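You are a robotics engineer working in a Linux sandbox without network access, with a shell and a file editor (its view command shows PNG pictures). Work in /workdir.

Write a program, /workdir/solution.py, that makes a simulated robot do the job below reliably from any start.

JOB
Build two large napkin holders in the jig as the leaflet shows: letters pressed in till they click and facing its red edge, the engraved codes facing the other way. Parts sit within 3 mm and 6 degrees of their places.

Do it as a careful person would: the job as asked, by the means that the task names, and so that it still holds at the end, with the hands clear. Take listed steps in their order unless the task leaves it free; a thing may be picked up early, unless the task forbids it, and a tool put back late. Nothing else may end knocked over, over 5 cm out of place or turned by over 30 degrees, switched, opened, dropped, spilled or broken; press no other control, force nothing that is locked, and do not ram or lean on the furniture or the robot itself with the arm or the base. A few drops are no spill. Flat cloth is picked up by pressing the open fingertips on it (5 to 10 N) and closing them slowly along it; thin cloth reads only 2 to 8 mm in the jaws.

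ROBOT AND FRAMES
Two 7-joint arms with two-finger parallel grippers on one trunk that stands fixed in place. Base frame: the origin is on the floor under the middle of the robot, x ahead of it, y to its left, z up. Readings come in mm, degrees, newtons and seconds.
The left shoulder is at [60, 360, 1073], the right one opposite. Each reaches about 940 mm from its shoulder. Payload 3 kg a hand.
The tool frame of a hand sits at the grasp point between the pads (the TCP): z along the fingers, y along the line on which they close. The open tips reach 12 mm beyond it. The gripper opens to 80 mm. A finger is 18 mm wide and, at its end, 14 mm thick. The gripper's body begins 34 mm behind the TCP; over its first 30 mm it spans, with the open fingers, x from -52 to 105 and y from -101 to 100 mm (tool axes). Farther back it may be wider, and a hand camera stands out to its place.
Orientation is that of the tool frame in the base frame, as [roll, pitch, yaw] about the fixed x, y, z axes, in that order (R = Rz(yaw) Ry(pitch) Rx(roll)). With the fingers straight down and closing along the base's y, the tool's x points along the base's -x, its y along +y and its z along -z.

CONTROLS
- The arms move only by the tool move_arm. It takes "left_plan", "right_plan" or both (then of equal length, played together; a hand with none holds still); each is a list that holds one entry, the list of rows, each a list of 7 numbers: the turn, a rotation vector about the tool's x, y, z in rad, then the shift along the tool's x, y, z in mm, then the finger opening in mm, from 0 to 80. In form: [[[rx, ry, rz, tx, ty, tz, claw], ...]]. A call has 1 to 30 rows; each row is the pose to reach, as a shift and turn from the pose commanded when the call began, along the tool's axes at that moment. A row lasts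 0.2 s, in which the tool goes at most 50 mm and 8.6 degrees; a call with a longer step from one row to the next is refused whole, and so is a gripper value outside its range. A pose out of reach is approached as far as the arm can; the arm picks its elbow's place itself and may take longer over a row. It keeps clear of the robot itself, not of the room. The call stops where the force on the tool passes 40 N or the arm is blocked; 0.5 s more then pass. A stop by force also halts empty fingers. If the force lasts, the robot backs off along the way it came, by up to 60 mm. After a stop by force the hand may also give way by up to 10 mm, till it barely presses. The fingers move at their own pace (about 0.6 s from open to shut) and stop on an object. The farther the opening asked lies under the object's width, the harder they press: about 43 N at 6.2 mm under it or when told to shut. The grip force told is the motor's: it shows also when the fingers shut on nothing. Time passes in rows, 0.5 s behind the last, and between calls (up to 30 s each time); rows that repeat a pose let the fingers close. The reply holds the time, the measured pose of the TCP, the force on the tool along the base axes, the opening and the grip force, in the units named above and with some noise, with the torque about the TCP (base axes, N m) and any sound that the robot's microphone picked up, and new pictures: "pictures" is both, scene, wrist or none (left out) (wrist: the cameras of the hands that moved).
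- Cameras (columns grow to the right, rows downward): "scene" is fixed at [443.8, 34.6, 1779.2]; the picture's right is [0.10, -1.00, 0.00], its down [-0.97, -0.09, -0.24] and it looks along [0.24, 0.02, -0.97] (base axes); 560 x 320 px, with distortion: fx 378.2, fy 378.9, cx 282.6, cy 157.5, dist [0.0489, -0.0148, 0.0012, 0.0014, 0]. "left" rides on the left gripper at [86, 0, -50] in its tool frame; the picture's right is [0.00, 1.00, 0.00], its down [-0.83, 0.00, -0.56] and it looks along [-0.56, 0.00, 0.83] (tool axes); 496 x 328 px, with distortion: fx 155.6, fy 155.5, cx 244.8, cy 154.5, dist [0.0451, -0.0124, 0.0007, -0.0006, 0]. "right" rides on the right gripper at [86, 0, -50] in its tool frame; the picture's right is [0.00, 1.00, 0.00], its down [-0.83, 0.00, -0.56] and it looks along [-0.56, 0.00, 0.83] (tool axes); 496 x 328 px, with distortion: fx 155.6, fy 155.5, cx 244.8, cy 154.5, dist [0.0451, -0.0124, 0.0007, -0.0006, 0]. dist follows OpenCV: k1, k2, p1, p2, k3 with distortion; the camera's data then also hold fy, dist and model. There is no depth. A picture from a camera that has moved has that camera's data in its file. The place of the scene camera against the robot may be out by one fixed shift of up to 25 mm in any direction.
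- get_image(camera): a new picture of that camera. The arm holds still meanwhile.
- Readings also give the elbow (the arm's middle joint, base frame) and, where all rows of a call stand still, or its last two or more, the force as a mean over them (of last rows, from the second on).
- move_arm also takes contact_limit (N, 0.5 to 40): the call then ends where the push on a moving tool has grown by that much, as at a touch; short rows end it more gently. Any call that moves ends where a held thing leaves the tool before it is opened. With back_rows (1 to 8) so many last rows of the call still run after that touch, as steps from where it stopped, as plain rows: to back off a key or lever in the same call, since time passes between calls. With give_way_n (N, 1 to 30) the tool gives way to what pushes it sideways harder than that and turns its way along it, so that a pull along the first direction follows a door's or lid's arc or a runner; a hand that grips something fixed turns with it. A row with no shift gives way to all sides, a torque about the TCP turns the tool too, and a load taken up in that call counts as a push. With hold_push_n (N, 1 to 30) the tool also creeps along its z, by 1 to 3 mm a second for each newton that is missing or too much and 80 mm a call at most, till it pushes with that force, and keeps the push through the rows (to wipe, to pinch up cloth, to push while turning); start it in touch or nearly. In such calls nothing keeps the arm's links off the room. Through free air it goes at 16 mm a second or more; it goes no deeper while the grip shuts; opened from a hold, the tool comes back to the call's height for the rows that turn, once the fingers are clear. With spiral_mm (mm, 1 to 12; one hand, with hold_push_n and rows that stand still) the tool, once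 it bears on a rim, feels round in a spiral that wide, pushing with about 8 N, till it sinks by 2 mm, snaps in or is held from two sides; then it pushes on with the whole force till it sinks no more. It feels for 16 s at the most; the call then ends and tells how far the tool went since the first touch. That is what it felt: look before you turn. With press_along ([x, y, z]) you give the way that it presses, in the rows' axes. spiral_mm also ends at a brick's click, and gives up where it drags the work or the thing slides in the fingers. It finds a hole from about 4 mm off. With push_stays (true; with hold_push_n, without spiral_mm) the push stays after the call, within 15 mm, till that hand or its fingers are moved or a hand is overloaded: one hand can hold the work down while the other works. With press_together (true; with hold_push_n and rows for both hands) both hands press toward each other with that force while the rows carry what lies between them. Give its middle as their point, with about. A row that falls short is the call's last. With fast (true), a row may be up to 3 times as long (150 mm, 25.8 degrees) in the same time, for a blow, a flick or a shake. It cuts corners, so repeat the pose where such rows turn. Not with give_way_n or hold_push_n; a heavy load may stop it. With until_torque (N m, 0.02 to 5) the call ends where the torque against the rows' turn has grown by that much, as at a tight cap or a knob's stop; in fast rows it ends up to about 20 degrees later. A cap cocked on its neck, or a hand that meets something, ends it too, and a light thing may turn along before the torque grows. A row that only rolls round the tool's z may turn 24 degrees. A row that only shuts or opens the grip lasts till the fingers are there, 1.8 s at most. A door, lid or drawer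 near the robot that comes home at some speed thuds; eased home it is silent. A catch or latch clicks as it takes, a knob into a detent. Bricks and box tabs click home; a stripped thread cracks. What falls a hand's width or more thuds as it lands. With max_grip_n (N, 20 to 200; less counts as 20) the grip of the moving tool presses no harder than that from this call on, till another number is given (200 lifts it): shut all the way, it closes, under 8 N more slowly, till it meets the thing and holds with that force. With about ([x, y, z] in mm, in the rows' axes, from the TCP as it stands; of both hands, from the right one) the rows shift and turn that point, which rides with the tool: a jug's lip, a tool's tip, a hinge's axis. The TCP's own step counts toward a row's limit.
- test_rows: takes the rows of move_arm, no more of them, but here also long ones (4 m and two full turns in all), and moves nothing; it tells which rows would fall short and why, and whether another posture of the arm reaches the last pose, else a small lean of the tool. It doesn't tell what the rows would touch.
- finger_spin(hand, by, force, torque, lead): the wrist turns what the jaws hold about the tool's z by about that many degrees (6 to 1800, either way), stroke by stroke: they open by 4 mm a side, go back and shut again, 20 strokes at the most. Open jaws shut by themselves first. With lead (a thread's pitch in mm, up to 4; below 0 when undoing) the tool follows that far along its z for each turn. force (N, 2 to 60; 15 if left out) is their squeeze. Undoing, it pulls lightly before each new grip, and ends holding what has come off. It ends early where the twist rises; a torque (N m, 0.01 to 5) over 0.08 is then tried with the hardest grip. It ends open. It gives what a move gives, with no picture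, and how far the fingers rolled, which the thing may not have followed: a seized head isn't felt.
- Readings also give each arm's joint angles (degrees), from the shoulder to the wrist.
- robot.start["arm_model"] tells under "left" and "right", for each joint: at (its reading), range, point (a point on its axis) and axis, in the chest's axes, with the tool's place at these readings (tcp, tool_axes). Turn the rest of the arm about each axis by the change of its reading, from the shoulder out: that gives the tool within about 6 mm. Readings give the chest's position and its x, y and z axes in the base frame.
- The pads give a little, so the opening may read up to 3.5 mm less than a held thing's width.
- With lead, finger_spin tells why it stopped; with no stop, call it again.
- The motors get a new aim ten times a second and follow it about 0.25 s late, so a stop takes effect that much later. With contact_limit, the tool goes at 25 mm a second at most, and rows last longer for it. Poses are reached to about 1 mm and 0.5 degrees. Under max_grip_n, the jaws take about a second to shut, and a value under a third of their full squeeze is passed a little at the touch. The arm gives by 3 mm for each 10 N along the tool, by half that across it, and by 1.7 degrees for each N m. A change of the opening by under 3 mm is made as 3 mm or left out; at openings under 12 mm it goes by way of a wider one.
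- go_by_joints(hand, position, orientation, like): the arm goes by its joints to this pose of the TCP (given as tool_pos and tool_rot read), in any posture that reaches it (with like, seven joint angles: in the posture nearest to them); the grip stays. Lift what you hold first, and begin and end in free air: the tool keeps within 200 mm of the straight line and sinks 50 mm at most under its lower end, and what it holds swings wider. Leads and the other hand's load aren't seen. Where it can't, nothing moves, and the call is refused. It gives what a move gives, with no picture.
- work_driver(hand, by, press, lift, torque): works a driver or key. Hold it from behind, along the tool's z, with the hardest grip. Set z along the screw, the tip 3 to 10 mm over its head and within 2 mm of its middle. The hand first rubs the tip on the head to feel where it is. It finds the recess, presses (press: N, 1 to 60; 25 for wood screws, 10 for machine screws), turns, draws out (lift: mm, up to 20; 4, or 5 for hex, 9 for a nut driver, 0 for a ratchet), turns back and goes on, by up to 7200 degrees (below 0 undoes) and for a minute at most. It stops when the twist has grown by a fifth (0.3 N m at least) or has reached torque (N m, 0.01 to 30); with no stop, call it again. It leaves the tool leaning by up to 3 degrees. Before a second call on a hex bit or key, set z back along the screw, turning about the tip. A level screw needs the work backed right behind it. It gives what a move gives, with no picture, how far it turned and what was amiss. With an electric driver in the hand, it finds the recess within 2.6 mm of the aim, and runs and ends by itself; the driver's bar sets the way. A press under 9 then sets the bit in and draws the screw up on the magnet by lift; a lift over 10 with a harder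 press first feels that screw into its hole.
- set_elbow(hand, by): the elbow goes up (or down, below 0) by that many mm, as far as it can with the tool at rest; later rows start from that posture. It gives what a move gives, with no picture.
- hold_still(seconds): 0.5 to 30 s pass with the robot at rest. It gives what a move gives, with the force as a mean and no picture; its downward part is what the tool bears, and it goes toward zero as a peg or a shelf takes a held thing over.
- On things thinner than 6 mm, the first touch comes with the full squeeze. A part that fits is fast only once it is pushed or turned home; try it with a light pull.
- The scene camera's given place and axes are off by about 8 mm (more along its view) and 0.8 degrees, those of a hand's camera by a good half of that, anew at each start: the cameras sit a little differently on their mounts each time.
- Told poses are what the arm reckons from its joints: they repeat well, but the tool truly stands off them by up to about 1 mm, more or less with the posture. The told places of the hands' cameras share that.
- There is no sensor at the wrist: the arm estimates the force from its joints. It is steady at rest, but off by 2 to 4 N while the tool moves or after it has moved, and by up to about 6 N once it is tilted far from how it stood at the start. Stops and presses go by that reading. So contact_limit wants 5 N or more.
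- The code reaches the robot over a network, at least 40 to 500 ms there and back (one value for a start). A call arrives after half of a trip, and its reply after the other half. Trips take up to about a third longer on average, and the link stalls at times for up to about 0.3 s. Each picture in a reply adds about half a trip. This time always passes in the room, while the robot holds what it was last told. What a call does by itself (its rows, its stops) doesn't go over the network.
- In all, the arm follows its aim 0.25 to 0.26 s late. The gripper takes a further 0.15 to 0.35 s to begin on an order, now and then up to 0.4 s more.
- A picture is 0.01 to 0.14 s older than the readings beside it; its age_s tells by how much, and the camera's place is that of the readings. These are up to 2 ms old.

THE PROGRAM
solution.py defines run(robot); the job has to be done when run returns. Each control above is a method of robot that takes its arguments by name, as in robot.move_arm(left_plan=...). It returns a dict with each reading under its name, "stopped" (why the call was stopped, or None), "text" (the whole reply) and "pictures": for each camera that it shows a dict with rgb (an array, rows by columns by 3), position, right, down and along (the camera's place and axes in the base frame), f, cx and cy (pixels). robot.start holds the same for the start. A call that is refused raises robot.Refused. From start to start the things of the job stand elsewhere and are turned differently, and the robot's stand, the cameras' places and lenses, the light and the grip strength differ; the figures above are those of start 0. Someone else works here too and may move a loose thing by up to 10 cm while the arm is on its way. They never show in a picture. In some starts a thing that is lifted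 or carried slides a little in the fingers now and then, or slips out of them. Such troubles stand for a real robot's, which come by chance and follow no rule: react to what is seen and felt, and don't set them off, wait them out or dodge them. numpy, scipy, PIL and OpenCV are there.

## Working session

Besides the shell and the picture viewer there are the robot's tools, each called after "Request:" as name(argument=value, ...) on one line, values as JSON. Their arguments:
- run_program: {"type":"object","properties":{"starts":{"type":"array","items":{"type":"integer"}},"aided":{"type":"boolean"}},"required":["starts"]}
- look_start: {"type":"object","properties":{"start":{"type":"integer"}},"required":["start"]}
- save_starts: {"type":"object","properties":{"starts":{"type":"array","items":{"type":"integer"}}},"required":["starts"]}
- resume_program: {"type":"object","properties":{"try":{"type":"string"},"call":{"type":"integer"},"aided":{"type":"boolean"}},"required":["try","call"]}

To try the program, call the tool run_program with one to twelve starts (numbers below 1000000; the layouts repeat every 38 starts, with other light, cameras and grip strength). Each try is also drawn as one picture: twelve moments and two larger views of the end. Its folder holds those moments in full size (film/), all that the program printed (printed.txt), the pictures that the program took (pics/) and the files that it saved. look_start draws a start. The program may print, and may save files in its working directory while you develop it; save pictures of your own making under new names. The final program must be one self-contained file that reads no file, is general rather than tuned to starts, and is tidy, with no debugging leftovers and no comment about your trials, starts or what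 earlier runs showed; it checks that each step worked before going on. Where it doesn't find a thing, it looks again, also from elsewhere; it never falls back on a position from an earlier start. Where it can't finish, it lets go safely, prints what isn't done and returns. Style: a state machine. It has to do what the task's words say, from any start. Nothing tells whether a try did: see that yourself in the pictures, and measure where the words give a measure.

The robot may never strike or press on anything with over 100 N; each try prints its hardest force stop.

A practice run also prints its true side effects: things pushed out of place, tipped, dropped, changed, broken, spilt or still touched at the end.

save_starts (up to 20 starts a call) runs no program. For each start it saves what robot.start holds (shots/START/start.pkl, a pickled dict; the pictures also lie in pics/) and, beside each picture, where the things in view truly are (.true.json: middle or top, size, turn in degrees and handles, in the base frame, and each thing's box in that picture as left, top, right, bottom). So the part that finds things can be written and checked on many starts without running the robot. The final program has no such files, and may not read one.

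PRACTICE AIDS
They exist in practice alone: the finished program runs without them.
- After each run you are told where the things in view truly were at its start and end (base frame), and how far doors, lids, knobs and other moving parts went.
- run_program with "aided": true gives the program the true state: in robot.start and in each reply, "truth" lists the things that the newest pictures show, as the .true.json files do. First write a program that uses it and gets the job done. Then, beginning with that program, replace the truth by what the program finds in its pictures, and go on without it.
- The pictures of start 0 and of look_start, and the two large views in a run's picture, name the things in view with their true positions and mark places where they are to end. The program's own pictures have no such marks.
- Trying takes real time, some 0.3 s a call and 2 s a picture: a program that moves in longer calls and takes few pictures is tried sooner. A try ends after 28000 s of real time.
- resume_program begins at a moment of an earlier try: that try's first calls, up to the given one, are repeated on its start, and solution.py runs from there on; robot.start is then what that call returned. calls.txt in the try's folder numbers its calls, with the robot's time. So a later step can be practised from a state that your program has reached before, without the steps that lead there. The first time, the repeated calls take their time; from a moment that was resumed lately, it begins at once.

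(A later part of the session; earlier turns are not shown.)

```bash
cd /workdir; cat src/4_kit.py
```

```text
# ---------------------------------------------------------------- a kit and its parts

UPRIGHT = turn('x', 90)         # a plate that stands with its face toward the red edge
TABLE, TABLE_EDGE = -8.0, -280.0                # its w and v in the jig's frame
TRAY_TOP = 12.3                 # the faces of the characters on their rails, in the jig's frame
CALIBRATION_VIEWS = [(105, 200, 0, 20), (150, 110, 0, 20), (55, 110, 0, 20), (105, 120, 0, -5), (105, 130, 0, 45),
                     (105, 120, 45, 10), (105, 120, 90, 0, -15), (105, 120, 90, 0, 15), (105, 120, 135, 0),
                     (135, 110, 180, -10), (75, 110, 180, -10)]
AROUND = np.array(sorted(product(range(-2, 3), repeat=2), key=lambda p: p[0] ** 2 + 1.1 * p[1] ** 2))


class Status(Enum):
    WAITING = auto()            # at its home
    ASTRAY = auto()             # somewhere near its pose
    HELD = auto()
    FITTED = auto()
    LEFT = auto()               # given up


def find_jig(arm):
    """The jig's pose, from its red edge."""
    for x, outward, tilt in ((560, 60, 25), (480, 0, 15), (620, 160, 35), (560, -60, 25)):
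        arm.travel(shift(x, outward * arm.sign, 1000) @ AHEAD @ arm.hand(0, tilt))
        view = arm.look()
        score, pose = view.search(RED_EDGE, shift(730, 0, 748) @ AHEAD, 200, range(-12, 13, 3), 0.5)[0]
        fit = Fit(RED_EDGE, [view], pose, FLAT)
        note('jig', score, fit.share)
        if score > 0.5:
            return fit.pose @ shift(0, 46.4)
    raise Failed('the jig was not found')


class Kit:
    """The pocket and the parts on one side, with the arm on that side and the other as its helper."""

    def __init__(self, arm, helper, jig):
        self.arm, self.helper, self.jig = arm, helper, jig
        self.out = -arm.sign
        self.pocket = self.other = self.foot = self.front = self.rear = None
        self.characters = []

    def place(self, outward, v, w):
        return self.jig @ shift(self.out * outward, v, w)

    def calibrate(self):
        """Finds how the arm's camera sits, from views of the two letters and a touch on one of them."""
        arm = self.arm
        trays = {glyph.shape: glyph.tray for glyph in GLYPHS if not glyph.digit}

        def centre_jig(poses):
            self.jig = shift(*np.mean([(pose - self.place(*trays[shape], TRAY_TOP))[:3, 3] for shape, pose in poses], 0)) @ self.jig

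        sightings = []
        for outward, distance, *angles in CALIBRATION_VIEWS:
            arm.travel(arm.over(self.place(outward, -129.5, TRAY_TOP), distance, *angles), 0 if sightings else TRAVEL_HEIGHT)
            view = arm.look()
            matches = {shape: view.search(shape, self.place(*tray, TRAY_TOP), 25 if sightings else 45)[0][1] for shape, tray in trays.items()}
            fits = {shape: Fit(shape, [view], pose, (0.7, 0.7, 10, 10, 10, 5)) for shape, pose in matches.items()}
            seen = [shape for shape in trays if fits[shape].share > 0.6]
            if seen and not sightings:
                centre_jig((shape, matches[shape]) for shape in seen)
            sightings += [(shape, view, fits[shape]) for shape in seen]
        if len(sightings) < 6:
            raise Failed(f'the {arm.side} camera did not see the letters')
        _, poses, _ = calibrate(sightings)
        letter, v = (poses[LETTER_N], 0) if LETTER_N in poses else (poses[LETTER_K], -6)
        arm.grip(0)
        arm.travel(raised(letter, 20) @ arm.pinch(0, v, 0, 3), 0)
        height = arm.touch(letter, v, 3)[2, 3]
        arm.grip(80)
        arm.mount, poses, scatter = calibrate(sightings, height)
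        note('mount', to_vector(arm.mount), scatter, len(sightings))
        if scatter > 0.5:
            raise Failed(f'the views of the {arm.side} camera do not agree')
        centre_jig(poses.items())
        bare = apply(self.jig, [[(self.out * 210, v, TABLE) for v in range(-250, -60, 5)]])
        arm.white = np.median(np.vstack([view.sample(view.rgb, bare)[view.sees(view.project(bare))] for _, view, _ in sightings]), 0)

    def measure_pocket(self):
        arm, self.pocket = self.arm, self.place(POCKET_U, 0, 0)
        views = []
        for distance, *angles in ((150, 0, 30), (130, 90, 10, -10)):
            arm.travel(arm.over(self.pocket @ shift(0, -10), distance, *angles), 860)
            views.append(arm.look())
        top = raised(self.pocket, FENCE_HEIGHT)
        guesses = [top] + [pose for reach in (6, 25) for _, pose in views[0].search(FENCES, top, reach, (-2, 0, 2))[:1]]
        fit = max((Fit(FENCES, views, guess, LYING[:5] + (3,)) for guess in guesses), key=lambda fit: fit.share)
        note('pocket', desc(fit.pose), fit.share, to_vector(inv(top) @ fit.pose))
        if fit.share < 0.65:
            raise Failed(f'the {arm.side} pocket was not found')
        self.pocket = raised(levelled(fit.pose), -FENCE_HEIGHT)
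        self.jig = self.pocket @ shift(-self.out * POCKET_U)

    def list_parts(self, other):
        self.other = other
        self.foot = Foot(self)
        self.front = DrilledPlate(self)
        self.rear = EngravedPlate(self)
        self.characters = [Character(self, glyph) for glyph in GLYPHS]

    def watch(self, height=37.0, tilt=60.0, lean=15.0):
        """The helper's view from the front, of a place that high over the foot."""
        helper = self.helper
        pose = helper.over(self.foot.pose @ shift(-self.out * 20, -25, height), 200, 0, tilt, lean)
        if not helper.turned_up:
            helper.turn_up()
            helper.travel(shift(-50) @ pose)
        helper.move(pose)
        return helper.look()

    def overhead(self):
        """The arm's view from right above the foot, between the plates."""
        arm = self.arm
        self.helper.park()
        arm.travel(arm.over(levelled(self.foot.pose) @ shift(0, -17), 235, 0, 15), 920)
        return arm.look()


class Part:
    """A part of a kit. It waits at `home`, and `pose` is where it was last seen or left.

    It is built in by `find`, `take` and `install`, once the part that it `needs` is fitted."""
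    grip_force = 200

    def __init__(self, kit, name, shape, home, needs=None):
        self.kit, self.arm, self.helper, self.out = kit, kit.arm, kit.helper, kit.out
        self.name, self.shape, self.needs = f'{kit.arm.side} {name}', shape, needs
        self.body = np.vstack([shape.points, shape.points - (0, 0, shape.thickness)])
        self.home = self.pose = home
        self.status, self.failures, self.moves = Status.WAITING, 0, 0

    def accept(self, fit, share):
        """Takes the fit for the part's pose at home, if it is good enough."""
        note('find', self.name, desc(inv(self.pose) @ fit.pose), fit.share, fit.holes)
        if fit.share < share:
            self.status = Status.ASTRAY
            raise Failed('it is not where it was expected')
        self.pose = fit.pose

    def sight(self, arm, distance, height=TRAVEL_HEIGHT, spread=LYING, **angles):
        """Looks at the part where it lies flat, and fits its shape."""
        arm.travel(arm.over(levelled(self.pose), distance, **angles), height)
        view = arm.look()
        return Fit(self.shape, [view], view.search(self.shape, levelled(self.pose), 25, range(-10, 11, 5))[0][1], spread)

    def back_off(self):
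        """Takes the hands out of tight places, after a step has failed."""
        for arm in (self.arm, self.helper):
            if arm.load:
                arm.move(raised(arm.aim, 20))
            elif gap(arm.aim, arm.parking)[0] > 1:
                arm.move(arm.aim @ shift(0, 0, -25))

    # ------------------------------------------------------------ once it has gone astray

    def recheck(self):
        """Looks for the part in those of its places that a search cannot make out."""

    def signs(self, pose, views):
        """How much the views speak for the part's back being where the pose has it."""
        return 0.0

    def classify(self):
        """Notes whether the part, as it was found, needs no moving."""
        if (np.abs(to_vector(inv(self.home) @ self.pose)) < (4, 4, 8, 5, 5, 2.5)).all():
            self.status = Status.WAITING

    def site(self, u, v, angle=None):
        """The frame of a grip, which closes along its x: at that angle to u, or else on the faces."""
        return shift(u, v, -self.shape.thickness / 2) @ (turn('y', 90) if angle is None else turn('z', angle))

    def entries(self):
        """Poses in which the arm may bring the part to its seat, with a cost for each."""
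        return []

    def remaining(self, poses):
        """A cost of what is left to do once the part is let go in these orientations."""
        slant = np.degrees(np.arccos(np.clip(poses[:, 2, 2], -1, 1)))
        falls_back = slant < 82 - np.degrees(np.arctan(self.shape.thickness / 2 / self.shape.half.min()))
        askew = 3 - (poses[:, :3, :3] * self.home[:3, :3]).sum((1, 2))
        return np.select([falls_back, slant > 160], [15 + (slant / 25) ** 2 + askew, 70.0], np.inf)


class Foot(Part):
    def __init__(self, kit):
        super().__init__(kit, 'foot', FOOT, kit.place(315, -200.5, 14.6))

    @property
    def seat(self):
        return raised(self.kit.pocket, FOOT_THICKNESS)

    def tipped(self, tilt):
        """The foot in its pocket, with its far edge raised."""
        return self.kit.pocket @ shift(0, -FOOT_WIDTH / 2) @ turn('x', tilt) @ shift(0, FOOT_WIDTH / 2, FOOT_THICKNESS)

    def find(self):
        self.helper.park()
        self.accept(self.sight(self.arm, 170, yaw=180, tilt=0), 0.45)

    def take(self):
        """Pushes the foot a little away from the rack behind it, and grips it across its width."""
        arm = self.arm
        arm.grip(0)
        start, end = (by_corner(levelled(self.pose) @ shift(0, v, -6) @ arm.hand(180, 10), 1) for v in (34, 22))
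        arm.travel(start, 0)
        arm.move(end, step=3)
        arm.move(raised(start, 25))
        arm.grip(80)
        self.pose = self.pose @ shift(0, -8)
        self.accept(self.sight(arm, 170, 0, yaw=180, tilt=0), 0.45)
        gripped = levelled(self.pose) @ shift(0, -7)
        arm.travel(by_corner(gripped @ shift(self.out * 10, 0, -6) @ arm.hand(90, 3, 20), 1))
        arm.seize(self, gripped, FOOT_WIDTH)
        arm.move(shift(-15, 0, 30) @ arm.aim)

    def measure_hold(self):
        arm = self.arm
        fit = Fit(FOOT, [arm.look()], arm.pose @ arm.held, FREE, 10)
        note('held', desc(inv(arm.pose @ arm.held) @ fit.pose), fit.share)
        arm.held = inv(arm.pose) @ fit.pose

    def install(self):
        """Lays the foot between the fences. Where the reach asks for a tilt, it is slid against the near ones."""
        arm, pocket = self.arm, self.kit.pocket

        def pose_at(tilt, u=0.0, v=0.0, w=0.0):
            return pocket @ shift(u, v, w) @ inv(pocket) @ self.tipped(tilt) @ inv(arm.held)

        self.measure_hold()
        tilt = arm.least_tilt(lambda t: pose_at(t, 0, 2), 1)
        behind = 2.5 if tilt > 7 else 0.0
        if gap(arm.aim, pose_at(tilt))[0] > 80:
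            arm.move(*[placed(arm.aim, self.kit.place(70, v, 45)[:3, 3]) for v in (-200, -65)])
        arm.travel(pose_at(tilt, 0, behind, 25), 0)
        self.measure_hold()
        for u, v in 1.2 * AROUND[:9] + (0, behind):
            arm.settle(pose_at(tilt, u, v, 9), 0.5)
            height = (arm.lean(pose_at(tilt, u, v, -2)) - pose_at(tilt))[2, 3]
            note('down', tilt, u, v, height, arm.force)
            if height < (4.4 if behind else 2.5):
                break
        else:
            raise Failed('it did not go between the fences')
        arm.lean(pose_at(tilt, u, v, height))
        if behind:
            arm.lean(pose_at(tilt, u, -2, height), 1)
            arm.lean(placed(arm.aim, arm.pose[:3, 3]))
        arm.release(FOOT_WIDTH + 6, Status.ASTRAY)
        arm.move(raised(arm.aim, 30))
        arm.grip(80)
        self.pose = self.seat
        self.accept(self.sight(arm, 140, 0, FREE, tilt=25), 0.45)
        if not self.seated(self.pose):
            raise Failed('it does not lie flat in its pocket')
        self.status = Status.FITTED

    def measure_seat(self):
        """Looks again where the foot lies, past the plate that stands in its front slots."""
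        fit = Fit(FOOT, [self.kit.overhead()], self.pose, LYING, 4, lambda points, _: points[:, 1] > -12)
        note('foot', to_vector(inv(self.pose) @ fit.pose), to_vector(inv(self.seat) @ fit.pose), fit.share)
        if fit.share > 0.5 and self.seated(fit.pose):
            self.pose = fit.pose

    def seated(self, pose):
        error = to_vector(inv(self.seat) @ pose)
        return np.abs(error[:3]).max() < 2.5 and np.abs(error[3:]).max() < 3

    def classify(self):
        super().classify()
        if self.seated(self.pose):
            self.status = Status.FITTED

    def sites(self):
        """Where the part can be gripped: the grip's frame, the width there and a cost."""
        return ([(self.site(u, 0, 90), FOOT_WIDTH, abs(u) / 10) for u in (0, -20, 20, -45, 45)]
                + [(self.site(0, v), FOOT_THICKNESS, 5) for v in (-20, 20)])

    def entries(self):
        return [(self.tipped(tilt), tilt / 4) for tilt in (1, 8, 15, 22)]
```

```bash
cd /workdir; cat src/5_plates.py
```

```text
# ---------------------------------------------------------------- the plates

BASE = shift(0, SHOULDER, -THICKNESS / 2)       # the line on which a plate stands


def above_foot(points, _):
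    return points[:, 1] > SHOULDER + 4


def between_pads(held):
    """The nearest pose in the hand at which a plate lies flat between the pads."""
    side = np.sign(held[1, 2])
    pose = aligned(held, 2, np.array([0, side, 0]))
    pose[1, 3] = side * THICKNESS / 2
    return pose


class Plate(Part):
    """A plate, whose face is the side that ends toward the red edge. Its slots are at `slot_v`.

    From the block on the helper's side, the helper lifts it by a tab and hands it to the arm."""

    def __init__(self, kit, name, shape, slot_v):
        self.block, self.slot_v = kit.other.place(315, 22.5, 51.3), slot_v
        super().__init__(kit, name, shape, self.block, kit.foot)

    @property
    def seat(self):
        return levelled(self.kit.foot.pose) @ shift(0, self.slot_v - THICKNESS / 2, -SHOULDER) @ UPRIGHT

    def stands(self, view):
        """Whether the view from above shows the plate in its slots. If so, its pose is noted."""
        fits = [Fit(self.shape, [view], self.leaning(self.seat, lean), (1.5, 0.7, 1, 3, 3, 1.5), 6, above_foot, ()) for lean in (-4, 0, 4)]
        fit = max(fits, key=lambda fit: fit.share)
        u, v, w = apply(inv(self.seat) @ fit.pose, (0, PLATE_TOP, 0)) - (0, PLATE_TOP, 0)
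        note('stands', self.name, u, v, w, fit.share)
        if fit.share < 0.5 or max(abs(u), abs(v)) > 4:
            return False
        self.pose = self.leaning(self.seat, np.degrees(w / (PLATE_TOP - SHOULDER)))
        return True

    def lean(self, pose):
        """How far the plate's top leans toward the red edge."""
        return to_vector(inv(self.seat) @ pose)[0]

    def leaning(self, pose, degrees):
        return pose @ BASE @ turn('x', degrees - self.lean(pose)) @ inv(BASE)

    def by_top(self, depth, outward=48.0):
        """The arm's pose with its fingers astride the plate's top."""
        return shift(self.out * outward, PLATE_TOP - depth, -THICKNESS / 2) @ inv(UPRIGHT) @ self.arm.hand(90, 0, 35)

    def find(self):
        self.arm.park()
        self.accept(self.sight(self.helper, 140, tilt=25), 0.45)

    def take(self):
        giver, plate = self.helper, levelled(self.pose)

        def pose_at(tilt, clear=-0.8):
            return by_corner(plate @ shift(-self.out * SLOT_U, SHOULDER - clear, -9) @ giver.hand(0, tilt), 1)

        tilt = giver.least_tilt(pose_at)
        self.arm.grip(30)
        self.arm.travel(self.meeting() @ self.by_top(12) @ shift(0, 0, -110))
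        giver.grip(TAB_WIDTH + 11)
        giver.travel(pose_at(tilt, 7), 880)
        giver.settle(pose_at(tilt, 4), 0.6)
        giver.lean(pose_at(tilt))
        giver.seize(self, plate, TAB_WIDTH)
        giver.move(raised(giver.aim, 20))

    def meeting(self):
        """The plate's pose as it changes hands."""
        return self.kit.place(45, -55, 145) @ UPRIGHT

    def measure_hold(self, holder, viewer):
        fit = self.fit(viewer.look(), holder.pose @ holder.held)
        note('held', desc(inv(holder.pose @ holder.held) @ fit.pose), fit.share, fit.holes)
        holder.held = inv(holder.pose) @ fit.pose

    def hand_over(self):
        arm, giver = self.arm, self.helper
        self.measure_hold(giver, giver)
        if not giver.turned_up:
            giver.rise(890)
            giver.swing(self.kit.other.place(120, -75, 165), up=True)
        giver.travel(self.meeting() @ inv(giver.held), 885)
        self.measure_hold(giver, giver)
        plate = giver.pose @ giver.held
        arm.move(plate @ self.by_top(12) @ shift(0, 0, -30))
        arm.move(plate @ self.by_top(12), step=15)
        arm.seize(self, plate, THICKNESS)
        giver.release(40, Status.HELD)
        giver.move(giver.aim @ shift(0, 0, -70))
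        self.measure_hold(arm, giver)
        arm.held = between_pads(arm.held)

    def tipped(self, tilt):
        """The plate in its slots, with its top tipped toward the robot."""
        tabs = shift(0, TAB_END, -THICKNESS / 2)
        return self.seat @ tabs @ turn('x', tilt) @ inv(tabs)

    def hover(self, height, across=0.0, behind=0.0, tilt=None):
        """The arm's pose with the held plate that high over its slots, tipped as far as the arm's reach asks for."""
        def pose_at(t):
            return self.seat @ shift(across, height, -behind) @ inv(self.seat) @ self.tipped(t) @ inv(self.arm.held)

        return pose_at(self.arm.least_tilt(pose_at, 0, LONGEST_STRETCH - 3) if tilt is None else tilt)

    def install(self):
        arm = self.arm
        if self.helper.load is self:
            self.hand_over()
        self.line_up()
        for across, behind in (1.6, 1.3) * AROUND[:21 if self.failures else 9]:
            seat = self.hover(0, across, behind)
            arm.move(raised(seat, 15))
            arm.settle(raised(seat, 13), 0.5, apply(arm.held, (0, TAB_END, 0)))
            height = (arm.lean(raised(seat, 3.5), 2.5) - seat)[2, 3]
            if height < 5.5:
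                height = (arm.lean(raised(seat, -3), 2.5) - seat)[2, 3]
            note('insert', across, behind, desc(inv(self.seat) @ arm.pose @ arm.held), arm.force)
            if -2.2 < height < 3.5:
                break
        else:
            raise Failed('its tabs did not find their slots')
        arm.lean(raised(seat, height))
        arm.release(14, Status.ASTRAY)
        arm.move(self.in_reach(self.hover(height, across, behind, 0)), step=3)
        arm.move(arm.aim @ shift(0, 0, -50))
        if not self.stands(self.kit.overhead()):
            raise Failed('it does not stand in its slots')
        self.status = Status.FITTED

    def in_reach(self, pose):
        """The pose, with the fingers tipped away from the robot as far as the arm's reach asks for."""
        def pose_at(tilt):
            return placed(turn('y', -tilt) @ pose, pose[:3, 3])

        return pose_at(self.arm.least_tilt(pose_at, 0, LONGEST_STRETCH - 3))

    def straighten(self):
        """Sets the standing plate upright between the nearly shut fingers."""
        arm = self.arm
        astride = self.in_reach(self.leaning(self.pose, 0) @ self.by_top(0, 58))
        arm.grip(30)
        arm.travel(astride @ shift(0, 0, -40), 930)
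        arm.settle(astride, 0.5)
        for opening in (20, 13, 8.5, 8.5, 30):
            arm.grip(opening)
        arm.move(astride @ shift(0, 0, -50))

    def recheck(self):
        if gap(self.pose, self.seat)[0] < 160 and self.stands(self.kit.overhead()):
            self.status = Status.FITTED

    def sites(self):
        return ([(self.site(u, TAB_END + 3, 0), TAB_WIDTH, 0) for u in (-SLOT_U, SLOT_U)]
                + [(self.site(u, v), THICKNESS, 2) for u, v in ((-48, 46), (0, 46), (48, 46), (-65, 5), (65, 5), (0, -38))])

    def entries(self):
        return [(self.tipped(tilt), tilt / 2) for tilt in (0, 4, 8)]


class DrilledPlate(Plate):
    """The front plate. While a character is pressed in, the helper backs it at the v of `backstop`."""

    def __init__(self, kit):
        super().__init__(kit, 'drilled plate', DRILLED, -SLOT_V)
        self.backstop, self.backed = THICKNESS / 2 - SLOT_V + 0.5, False

    def fit(self, view, guess):
        return Fit(DRILLED, [view], view.match_holes(DRILLED.holes, guess, 15, FREE), FREE, 2.5)

    def line_up(self):
        """Brings the plate over its slots, where the helper sees it together with the foot."""
        arm, foot = self.arm, self.kit.foot.pose
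        arm.move(self.hover(70))
        view = self.kit.watch()
        seen = Fit(FOOT, [view], view.search(FOOT, foot, 8)[0][1], (0.4, 0.4, 1, 5, 5, 3))
        arm.move(self.hover(16))
        fit = self.fit(self.helper.look(), arm.pose @ arm.held)
        note('plate', desc(inv(arm.pose @ arm.held) @ fit.pose), fit.share, fit.holes, 'foot', desc(inv(foot) @ seen.pose), seen.share)
        error = to_vector(inv(arm.pose @ arm.held) @ shift(*(foot - seen.pose)[:3, 3]) @ fit.pose)
        arm.held = arm.held @ from_vector(error * (0, 0, 1, 1, 1, 0))

    def open_holes(self):
        return DRILLED.holes[[hole for c in self.kit.characters if c.status is not Status.FITTED for hole in c.glyph.holes]]

    def see(self, view, leans=(-2, 0.5, 3), behind=0.0):
        """The standing plate as this view of the arm's camera shows it, sought at these leans."""
        holes = self.open_holes()
        height = 0.4 if len(holes) > 4 and not behind else 0.02
        spread = (1, 0.7, 1, 2, 2, 2) if len(holes) == len(DRILLED.holes) else (1, 0.5, 0.15, 1.5, height, 1.5)
        fits = []
        for lean in leans:
            guess = self.leaning(self.pose @ shift(0, 0, -behind), lean)
            guess = Fit(DRILLED, [view], guess, (1, 0.02, 0.02, 1, 0.02, 1), 10, above_foot, holes[:0]).pose
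            fits.append(Fit(DRILLED, [view], guess, spread, 4, above_foot, holes))
        fit = max(fits, key=lambda fit: fit.share + fit.holes / 10)
        note('plate', to_vector(inv(self.kit.pocket @ shift(0, -SLOT_V - THICKNESS / 2, FOOT_THICKNESS - SHOULDER) @ UPRIGHT) @ fit.pose), fit.holes, fit.share)
        return fit.pose

    def backing(self):
        """The helper's pose with its open fingers astride the plate's inner top corner, the rear one against the plate."""
        pocket = self.kit.pocket
        u = apply(inv(pocket), self.pose[:3, 3])[0]
        corner = pocket @ shift(u - self.out * 67, self.backstop, FOOT_THICKNESS - SHOULDER + 46.5)
        return corner @ turn('xz', (42, -self.out * 67)) @ turn('xz', (180, 90)) @ shift(0, self.out * 4.9, -12)

    def way_in(self):
        """The helper's poses from where it stands by up to the plate."""
        backing = self.backing()
        return shift(0, self.out * 120, 90) @ backing, shift(0, self.out * 25, 45) @ backing, backing @ shift(0, 0, -20)

    def stand_by(self):
        helper, standby = self.helper, self.way_in()[0]
        if gap(helper.aim, standby)[0] > 20:
            self.arm.park()
            helper.park()
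            helper.grip(28)
            helper.repose(helper.staging, standby, WRIST_INWARD)
            helper.move(at_height(standby, 980), standby)

    def back(self):
        """Sets the helper's fingers astride the plate, so that it stands upright and can be pushed on."""
        helper, self.backed = self.helper, True
        helper.move(*self.way_in()[1:])
        helper.move(self.backing(), step=5)
        helper.grip(13)
        for _ in range(2 * (len(self.open_holes()) == len(DRILLED.holes))):
            self.pose = self.see(self.arm.look(), (-1, 1.5))
            lean = self.lean(self.pose)
            self.backstop += 1.65 * np.clip(lean - 0.3, -2, 2.5) if abs(lean) > 0.7 else -1.0
            helper.move(self.backing(), step=1)
            if lean > 0.7:
                break

    def free(self):
        if self.backed:
            self.helper.grip(28)
            self.helper.move(*self.way_in()[::-1])
            self.backed = False


class EngravedPlate(Plate):
    """The rear plate. It waits upright in a rack, with its code toward the robot."""

    def __init__(self, kit):
        super().__init__(kit, 'engraved plate', ENGRAVED, SLOT_V)
        self.home = self.pose = kit.place(315, -110.5 - THICKNESS / 2, 56) @ UPRIGHT @ ENGRAVED.flip
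        self.needs = kit.front

    def fit(self, view, guess):
        return Fit(SHADED, [view], guess, FREE, 10)

    def fit_in_rack(self):
        arm, views = self.arm, []
        for outward, tilt in ((25, 35), (-25, 25)):
            place = self.home @ ENGRAVED.flip @ inv(UPRIGHT) @ shift(self.out * outward, 0, 10)
            arm.travel(arm.over(place, 180, 0, tilt), 0 if views else TRAVEL_HEIGHT)
            views.append(arm.look())
        return Fit(SHADED, views, self.home, FREE, 10)

    def find(self):
        self.helper.park()
        self.arm.park()
        self.kit.foot.measure_seat()
        if self.home is self.block:
            return super().find()
        self.accept(self.fit_in_rack(), 0.4)

    def take(self):
        """Lifts the plate out of its rack and turns its code away."""
        if self.home is self.block:
            return super().take()
        arm, grasp = self.arm, self.pose @ self.by_top(8)
        arm.grip(30)
        arm.rise(980)
        arm.repose(raised(grasp, 140)[:3, 3], grasp, WRIST_ROUND)
        arm.move(grasp @ shift(0, 0, -40))
        arm.settle(grasp, 0.5)
        arm.seize(self, self.pose, THICKNESS)
        arm.held = inv(self.by_top(8))
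        arm.move(raised(arm.aim, 30), step=10)
        arm.move(raised(arm.aim, 35))
        arm.by_steps([self.kit.place(300, -130, 212) @ arm.hand(180 + 90 * way, 0, -35 * way) for way in (1, 0, -1)], WRIST_LEANING)
        arm.move(self.hover(130, self.out * 170))

    def line_up(self):
        """Shows the plate to the helper over the one in front, to see whether it has slid, and lowers it behind that."""
        arm = self.arm
        if apply(inv(self.seat), arm.aim[:3, 3])[2] > 30:
            arm.move(self.hover(130, 0, -75))
        arm.move(self.hover(130))
        view = self.kit.watch(175, 88, 0)
        fit = max((Fit(SHADED, [view], arm.pose @ arm.held @ turn('z', roll), (0.5, 0.5, 5, 5, 5, 1), 10) for roll in (0, -7, 7)), key=lambda fit: fit.share)
        error = to_vector(inv(arm.pose @ arm.held) @ fit.pose) * (0, 0, 1, 1, 1, 0)
        note('rear', desc(inv(arm.pose @ arm.held) @ fit.pose), fit.share)
        if fit.share > 0.5 and (np.abs(error[2:5]) > (1.8, 2, 3)).any():
            arm.held = arm.held @ from_vector(error)

    def recheck(self):
        """Unless the plate has dropped back into its rack, the block becomes its home."""
        super().recheck()
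        if self.status is Status.ASTRAY and self.home is not self.block:
            fit = self.fit_in_rack()
            note('rack', desc(inv(self.home) @ fit.pose), fit.share)
            if fit.share > 0.45 and gap(self.home, fit.pose)[0] < 15:
                self.pose, self.status = fit.pose, Status.WAITING
            else:
                self.home = self.block

    def signs(self, pose, views):
        """The code shows as a rough patch."""
        patch = apply(pose, [[(u, v, -THICKNESS) for u in range(-24, 25, 3)] for v in range(-30, 16, 3)])
        lights = [view.sample(view.light, patch) for view in views if view.facing(self.shape, pose) < -0.3]
        return sum(np.median(np.abs(np.diff(light))) / (light.mean() + 0.01) - 0.04 for light in lights)
```

```bash
cd /workdir; cat src/6_chars.py src/8_job.py
```

```text
# ---------------------------------------------------------------- the characters

@dataclass(frozen=True)
class Glyph:
    """`tray` is its place as (outward, v) in the jig's frame, `seat` its place on the plate and
    `holes` numbers its two holes, the upper one first. `pinch` is the grip for Arm.pinch and
    `width` its width.

    There is no room for a finger between two characters. So one that goes in `beside` the one
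    before it is pinched just under its face, hung in its holes, with its top and its right side
    ahead by the angles `askew`, and then pressed home with a fingertip.

    One that lies too near the standing plate for the hand is first `moved` along its rails."""
    name: str
    shape: Shape
    tray: tuple
    seat: tuple
    holes: tuple
    pinch: tuple
    width: float
    askew: tuple
    beside: bool
    moved: tuple = ()

    @property
    def digit(self):
        return self.pinch[3] < 0

    @property
    def pins(self):
        """Where the pins stand on the back."""
        return DRILLED.holes[list(self.holes)] - (*self.seat, THICKNESS)


GLYPHS = (
    Glyph('first 8', DIGIT_8, (105, -197.5), (-23.12, -20.84), (4, 5), (0, 8.8, 4.6, -28), 19.25, (0.5, 0), False),
    Glyph('5', DIGIT_5, (157, -197.5), (-0.73, -20.9), (6, 7), (-0.5, 12.6, 1.9, -24), 18.8, (1.5, 3.5), True),
    Glyph('last 8', DIGIT_8, (53, -197.5), (21.9, -20.84), (8, 9), (0, 7.7, 3.3, -28), 19.25, (1, 3), True),
    Glyph('K', LETTER_K, (141, -129.5), (-20.32, 24.74), (0, 1), (-3.95, -6.4, 4.5, 9), 26.7, (1, 0), False),
    Glyph('N', LETTER_N, (69, -129.5), (19.27, 24.47), (2, 3), (0, -2, 2.4, 7), 38.55, (1.5, 1.5), True, (8.2, -11.5)),
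)
TRIES = ((0, 0.3), (0, 1.4), (0, -0.8), (1.2, 0.3), (-1.2, 0.3))       # offsets at which the pins are tried on the holes
LIGHT_GRIP = 20


class Character(Part):
    grip_force = LIGHT_GRIP

    def __init__(self, kit, glyph):
        self.glyph, self.plate = glyph, kit.front
        self.rails = kit.place(*glyph.tray, TRAY_TOP)
        self.pin = shift(*glyph.pins[0] - (0, 0, PIN_LENGTH / 2))
        self.gripped = None
        super().__init__(kit, glyph.name, glyph.shape, self.rails @ shift(*glyph.moved), kit.front)
        self.body = np.vstack([self.body, glyph.pins - (0, 0, PIN_LENGTH)])
        if glyph.moved:
            self.pose, self.status = self.rails, Status.ASTRAY

    @property
    def seat(self):
        return self.plate.pose @ shift(*self.glyph.seat, THICKNESS)

    def turning_place(self):
        return self.kit.place(100, -150, 62)

    def find(self):
        arm, shape = self.arm, self.shape
        self.plate.stand_by()
        pinch = arm.pinch(*self.glyph.pinch)
        camera = apply(pinch, arm.camera[:3, 3])
        arm.grip(0)
        place, views = self.home, []
        for spot in ((0, 32, 62), (0, 75, 62)) if self.glyph.digit else ((0, 0, 125), (0, 45, 115)):
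            arm.travel(place @ shift(*(spot - camera)) @ pinch, 0 if views or arm.aim[2, 3] < 870 else 870)
            views.append(arm.look())
            if len(views) == 1:
                guesses = [place] + [pose for _, pose in views[0].search(shape, place, 12, range(-24, 25, 6), 2.0)[:2]]
                place = max((Fit(shape, views, guess, FLAT) for guess in guesses), key=lambda fit: fit.share).pose
        self.accept(Fit(shape, views, place, LYING[:5] + (2,)), 0.6)

    def take(self):
        """Feels the height of the face, and pinches the character from its rails."""
        arm, glyph = self.arm, self.glyph
        _, v, _, tilt = glyph.pinch
        pinch = arm.pinch(*glyph.pinch)
        place = arm.touch(levelled(self.pose), 0 if glyph.digit else v, tilt)
        arm.grip(glyph.width + (17 if self.shape is LETTER_K else 11))
        arm.move(raised(place, 8) @ pinch)
        arm.settle(place @ pinch, (0.35, 0.35, 0.2))
        arm.grip(glyph.width - 0.55)
        error = to_vector(pinch @ inv(arm.pose) @ place)
        note('grip', error)
        arm.seize(self, place, glyph.width)
        arm.held = self.gripped = inv(pinch) @ shift(0, *error[4:])
        arm.move(raised(arm.aim, 30), step=15)

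    def measure_hold(self, view):
        """Checks that the character is still near where it was gripped, and notes where it is."""
        arm = self.arm
        pose = arm.pose @ self.gripped
        if self.glyph.digit:
            pin = pose @ self.pin @ turn('x', -90)
            quality, seen = view.search(PIN, pin, 5, (0,), 5.0)[0]
            error = to_vector(inv(pose) @ seen @ inv(pin) @ pose)
            good, held = quality > 0.4 and np.abs(error).max() < 1.3, shift(error[3], 0, error[5])
        else:
            fit = Fit(self.shape, [view], pose, FLAT, 10)
            quality, error = fit.share, to_vector(inv(pose) @ fit.pose)
            slid = np.abs(error).max() > 1.3
            good, held = quality > (0.6 if slid else 0.4) and np.abs(error).max() < 6, from_vector(error * (0, 0, slid, 1, slid, 0))
        note('in hand', error[2:], quality, arm.opening)
        if not good:
            raise Failed('it has slid in the fingers')
        arm.held = self.gripped @ held

    def presented(self, w, u=0.0, v=0.0, roll=0.0):
        """The arm's pose with the held character's face that far from the plate at its upper pin."""
        pitch, yaw = self.glyph.askew
        plate = self.plate.leaning(self.plate.pose, min(self.plate.lean(self.plate.pose), 1.0))
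        place = placed(plate, apply(self.seat, (u, v, w - THICKNESS))) @ turn('z', roll)
        return place @ self.pin @ turn('xy', (-pitch, yaw)) @ inv(self.pin) @ inv(self.arm.held)

    def install(self):
        """Takes the held character to the plate and presses it in till it clicks."""
        arm, plate = self.arm, self.plate
        arm.swing(self.turning_place(), up=True)
        arm.move(self.presented(70))
        plate.pose = plate.see(arm.look())
        arm.move(self.presented(50))
        plate.back()
        clicks = arm.clicks
        for u, v in TRIES:
            arm.move(self.presented(30), step=8)
            view = arm.look()
            self.measure_hold(view)
            plate.pose = plate.see(view, (-0.5, 1.5))
            arm.grip(0, LIGHT_GRIP if self.glyph.beside else 200)
            arm.settle(self.presented(12.5, u, v), 0.3)
            note('before', u, v, truths(arm)[-1:])
            rest = arm.force
            arm.lean(self.presented(8.5, u, v), 1)
            if not self.glyph.beside:
                self.push(lambda w: self.presented(w, u, v), 6.5, rest, 26)
            elif self.hang(u, v, rest):
                self.press_home(rest)
                break
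            if arm.clicks > clicks:
                arm.lean(self.presented(5.5, u, v))
                arm.release(self.glyph.width + 9, Status.FITTED)
                break
            arm.move(self.presented(14, u, v), step=3)
        else:
            raise Failed('its pins did not find their holes')
        if arm.clicks == clicks:
            raise Failed('it did not click')
        self.pose, self.status = self.seat, Status.FITTED
        self.back_off()

    def hang(self, u, v, rest):
        """Pushes the held character lightly, and wiggles it where it sticks.
        True if it is then deep enough to stay in its holes."""
        arm, w, wiggled = self.arm, 6.0, False
        for _ in range(4):
            arm.lean(self.presented(w, u, v), 1)
            force = (rest - arm.force)[0]
            plate = self.plate.see(arm.look(), (-2, 0), 0.5)
            depth = apply(inv(plate) @ arm.pose @ arm.held, (*self.pin[:2, 3], 0))[2]
            note('hang', w, 'force', force, 'kin', apply(inv(self.plate.pose) @ arm.pose @ arm.held, (*self.pin[:2, 3], 0))[2], 'depth', depth)
            if depth < 7.2 or force > 4 and (wiggled or not 7.6 < depth < 9.5):
                break
            if force > 4:
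                roll, wiggled = 1.5 if self.glyph.digit else 0.8, True
                arm.play([self.presented(w, u, v, roll * way) for way in (1, 1, 1, -1, -1, -1, 1, 1, -1, -1, 0)])
            else:
                w -= min(depth - 6, 2.5)
        return depth < (7.8 if self.glyph.digit else 8)

    def press_home(self, rest):
        """Lets go of the hung character and at once presses on it with the right fingertip."""
        arm, digit = self.arm, self.glyph.digit
        opening, clicks = self.glyph.width + 4.5, arm.clicks
        tips = shift(2, 2.5 * digit, -THICKNESS) @ turn('y', 4) @ arm.pinch(-opening / 2 - 13, 0, 0, -33 if digit else 5)

        def pose_at(w, u=0.0):
            return self.seat @ shift(u, 0, w) @ tips

        back = self.drawn_back(12, (9 if digit else -9, 0, 12))
        arm.unload(Status.ASTRAY)
        arm.play([arm.aim, back, back, *line(back, pose_at(12)), pose_at(12), pose_at(7), pose_at(5.5)], opening)
        self.push(pose_at, 4, rest, 32)
        for u in (2.5, -2.5):
            if arm.clicks == clicks:
                arm.lean(pose_at(3.5), 3)
                arm.lean(pose_at(3.5, u), 1)
                self.push(lambda w: pose_at(w, u), 2, rest, 32)
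        arm.lean(pose_at(5.5), 3)

    def push(self, pose_at, start, rest, limit):
        """Goes toward the plate step by step, till a click or that force."""
        arm, clicks = self.arm, self.arm.clicks
        trace = []  # note
        for w in np.arange(start, -25, -1.5):
            moved = arm.play([pose_at(w)] * 3)
            trace.append('%.0f' % (rest - arm.force)[0])  # note
            if not moved or arm.clicks > clicks or (rest - arm.force)[0] > limit:
                break
        note('push', *trace, 'w', w, 'click' * (arm.clicks > clicks), arm.stopped or '')

    def drawn_back(self, w, point=(0, 0, 0)):
        """The arm's pose, moved away from the plate till that point of the tool is at least that far from it."""
        plate, aim = self.plate.pose, self.arm.aim
        return shift(*plate[:3, 2] * max(w - apply(inv(plate) @ aim, point)[2], 0)) @ aim

    def back_off(self):
        """Takes both hands away from the plate and turns the arm's hand down again."""
        arm = self.arm
        if not arm.turned_up:
            return super().back_off()
        arm.move(self.drawn_back(28), step=3)
        arm.move(self.drawn_back(55))
        self.plate.free()
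        arm.move(self.drawn_back(80))
        note('end', truths(arm))
        arm.swing(self.turning_place(), up=False)

    def signs(self, pose, views):
        """The pins are redder than the places that mirror them."""
        pins = np.array([pin + (u, v, -w) for pin in self.glyph.pins for u, v in oval(0, 0, 0.6, 0.6)[::3] for w in (1.5, 2.5, 3.5)])
        total = 0.0
        for view in views:
            if self.shape is DIGIT_8 and view.facing(self.shape, pose) < 0.25:
                red, _, light = view.hues()
                here, mirror = view.sample(np.clip(red, 0, 0.3) * np.clip(light / 0.15 - 1, 0, 1), apply(pose, [pins, pins * (-1, 1, 1)]))
                total += (here.mean() - mirror.mean() - 0.025) / 4
        return total

    def sites(self):
        found = [(self.site(0, 0), THICKNESS, 8)]
        for angle in range(0, 180, 15):
            turned = apply(turn('z', -angle), self.shape.points)
            across = turned[np.abs(turned[:, 1]) < 9, 0]
            u, v, _ = apply(turn('z', angle), ((across.max() + across.min()) / 2, 0, 0))
            cost = 0 if angle == 90 else {LETTER_N: 0, LETTER_K: 12}.get(self.shape, 3) if angle == 0 else 12
            found.append((self.site(u, v, angle), np.ptp(across), cost))
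        return found

    def remaining(self, poses):
        """A character can also be stood on its side."""
        slant, askew = np.degrees(np.arcsin(np.clip(np.abs(poses[:, 2, [2, 1]]), 0, 1))).T
        return np.where((slant < 9) & (askew < 13), 38 + slant / 2 + askew / 3, super().remaining(poses))


# ---------------------------------------------------------------- the job

class State(Enum):
    SURVEY = auto()             # find the jig, the cameras' mounts and the pockets
    CHOOSE = auto()             # decide which part is next
    SEARCH = auto()             # look for a part that has gone astray
    RESTOCK = auto()            # move it toward its home
    FIND = auto()               # look at the part at its home
    TAKE = auto()
    INSTALL = auto()
    RECOVER = auto()            # get clear after a step has failed
    INSPECT = auto()            # see that the plates stand upright
    FINISH = auto()
    DONE = auto()


MOST_FAILURES, MOST_MOVES = 7, 14               # for one part


class Job:
    def __init__(self, robot):
        self.robot = robot
        self.arms = [Arm(robot, 'left'), Arm(robot, 'right')]
        self.kits, self.parts, self.faults = [], [], []
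        self.part = None
        self.failures = 0

    def run(self, state=State.SURVEY):
        while state is not State.DONE:
            checkpoint(self, state)  # note
            try:
                state = getattr(self, state.name.lower())()
            except (Failed, self.robot.Refused) as trouble:
                note('FAILED', state.name, self.part.name if self.part else '', trouble)
                print(f'{state.name.lower()} ({self.part.name if self.part else "the job"}): {trouble}')
                state = self.after_failure(state)
        self.report()

    def after_failure(self, state):
        if state is State.FINISH:
            return State.DONE
        if self.part:
            self.part.failures += 1
            return State.RECOVER if self.part.failures < MOST_FAILURES + 4 else State.FINISH
        self.failures += 1
        return state if self.failures < 3 else State.FINISH

    def park(self):
        for arm in sorted(self.arms, key=lambda arm: not arm.turned_up):
            arm.park()

    def survey(self):
        self.park()
        for arm in self.arms:
            arm.grip(80)
        jig = find_jig(self.arms[0])
        self.kits = left, right = [Kit(*arms, jig) for arms in (self.arms, self.arms[::-1])]
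        for kit in self.kits:
            kit.helper.park()
            kit.calibrate()
            kit.measure_pocket()
        left.list_parts(right)
        right.list_parts(left)
        self.parts = [left.foot, right.foot, left.front, right.front, *left.characters, *right.characters, left.rear, right.rear]
        return State.CHOOSE

    def choose(self):
        astray = [part for part in self.parts if part.status is Status.ASTRAY]
        ready = [part for part in self.parts if part.status is Status.WAITING and (not part.needs or part.needs.status is Status.FITTED)]
        self.part = next(iter(astray + ready), None)
        return State.SEARCH if astray else State.FIND if ready else State.INSPECT

    def others(self):
        """The parts whose places are known."""
        return [part for part in self.parts if part.status in (Status.WAITING, Status.FITTED)]

    def search(self):
        part = self.part
        self.park()
        part.recheck()
        if part.status is Status.ASTRAY:
            Search(part, self.kits, self.others()).run()
            part.classify()
        if part.status is Status.ASTRAY and part.moves >= MOST_MOVES:
            part.status = Status.LEFT
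        return State.RESTOCK if part.status is Status.ASTRAY else State.CHOOSE

    def restock(self):
        self.part.moves += 1
        Restock(self.part, self.kits, self.others()).run()
        return State.INSTALL if self.part.status is Status.HELD else State.SEARCH

    def find(self):
        self.part.find()
        return State.TAKE

    def take(self):
        self.part.take()
        return State.INSTALL

    def install(self):
        self.part.install()
        return State.CHOOSE

    def recover(self):
        part = self.part
        part.back_off()
        for arm in self.arms:
            if arm.load and part.failures % 3 and part.failures < MOST_FAILURES and part.ready(arm):
                return State.INSTALL
            if arm.load:
                Restock(part, self.kits, self.others()).put_aside(arm)
        if part.failures >= MOST_FAILURES and part.status is not Status.FITTED:
            part.status = Status.LEFT
        return State.CHOOSE

    def inspect(self):
        for kit in self.kits:
            plates = [plate for plate in (kit.front, kit.rear) if plate.status is Status.FITTED]
            for attempt in range(3 if plates else 0):
                view = kit.overhead()
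                self.faults += [f'the {plate.name} is not seen in its slots' for plate in plates if not plate.stands(view)]
                plates = [plate for plate in plates if abs(plate.lean(plate.pose)) > (2.4 if attempt else 1.6)]
                if not plates:
                    break
                for plate in plates:
                    if attempt < 2:
                        plate.straighten()
                    else:
                        self.faults.append(f'the {plate.name} leans')
        return State.FINISH

    def finish(self):
        self.park()
        return State.DONE

    def report(self):
        faults = [f'the {part.name} is not fitted' for part in self.parts if part.status is not Status.FITTED] + self.faults
        if not self.parts:
            faults.append('nothing was built')
        print('Not done: ' + '; '.join(faults) if faults else 'Both napkin holders are built.')


def run(robot):
    Job(robot).run()
```

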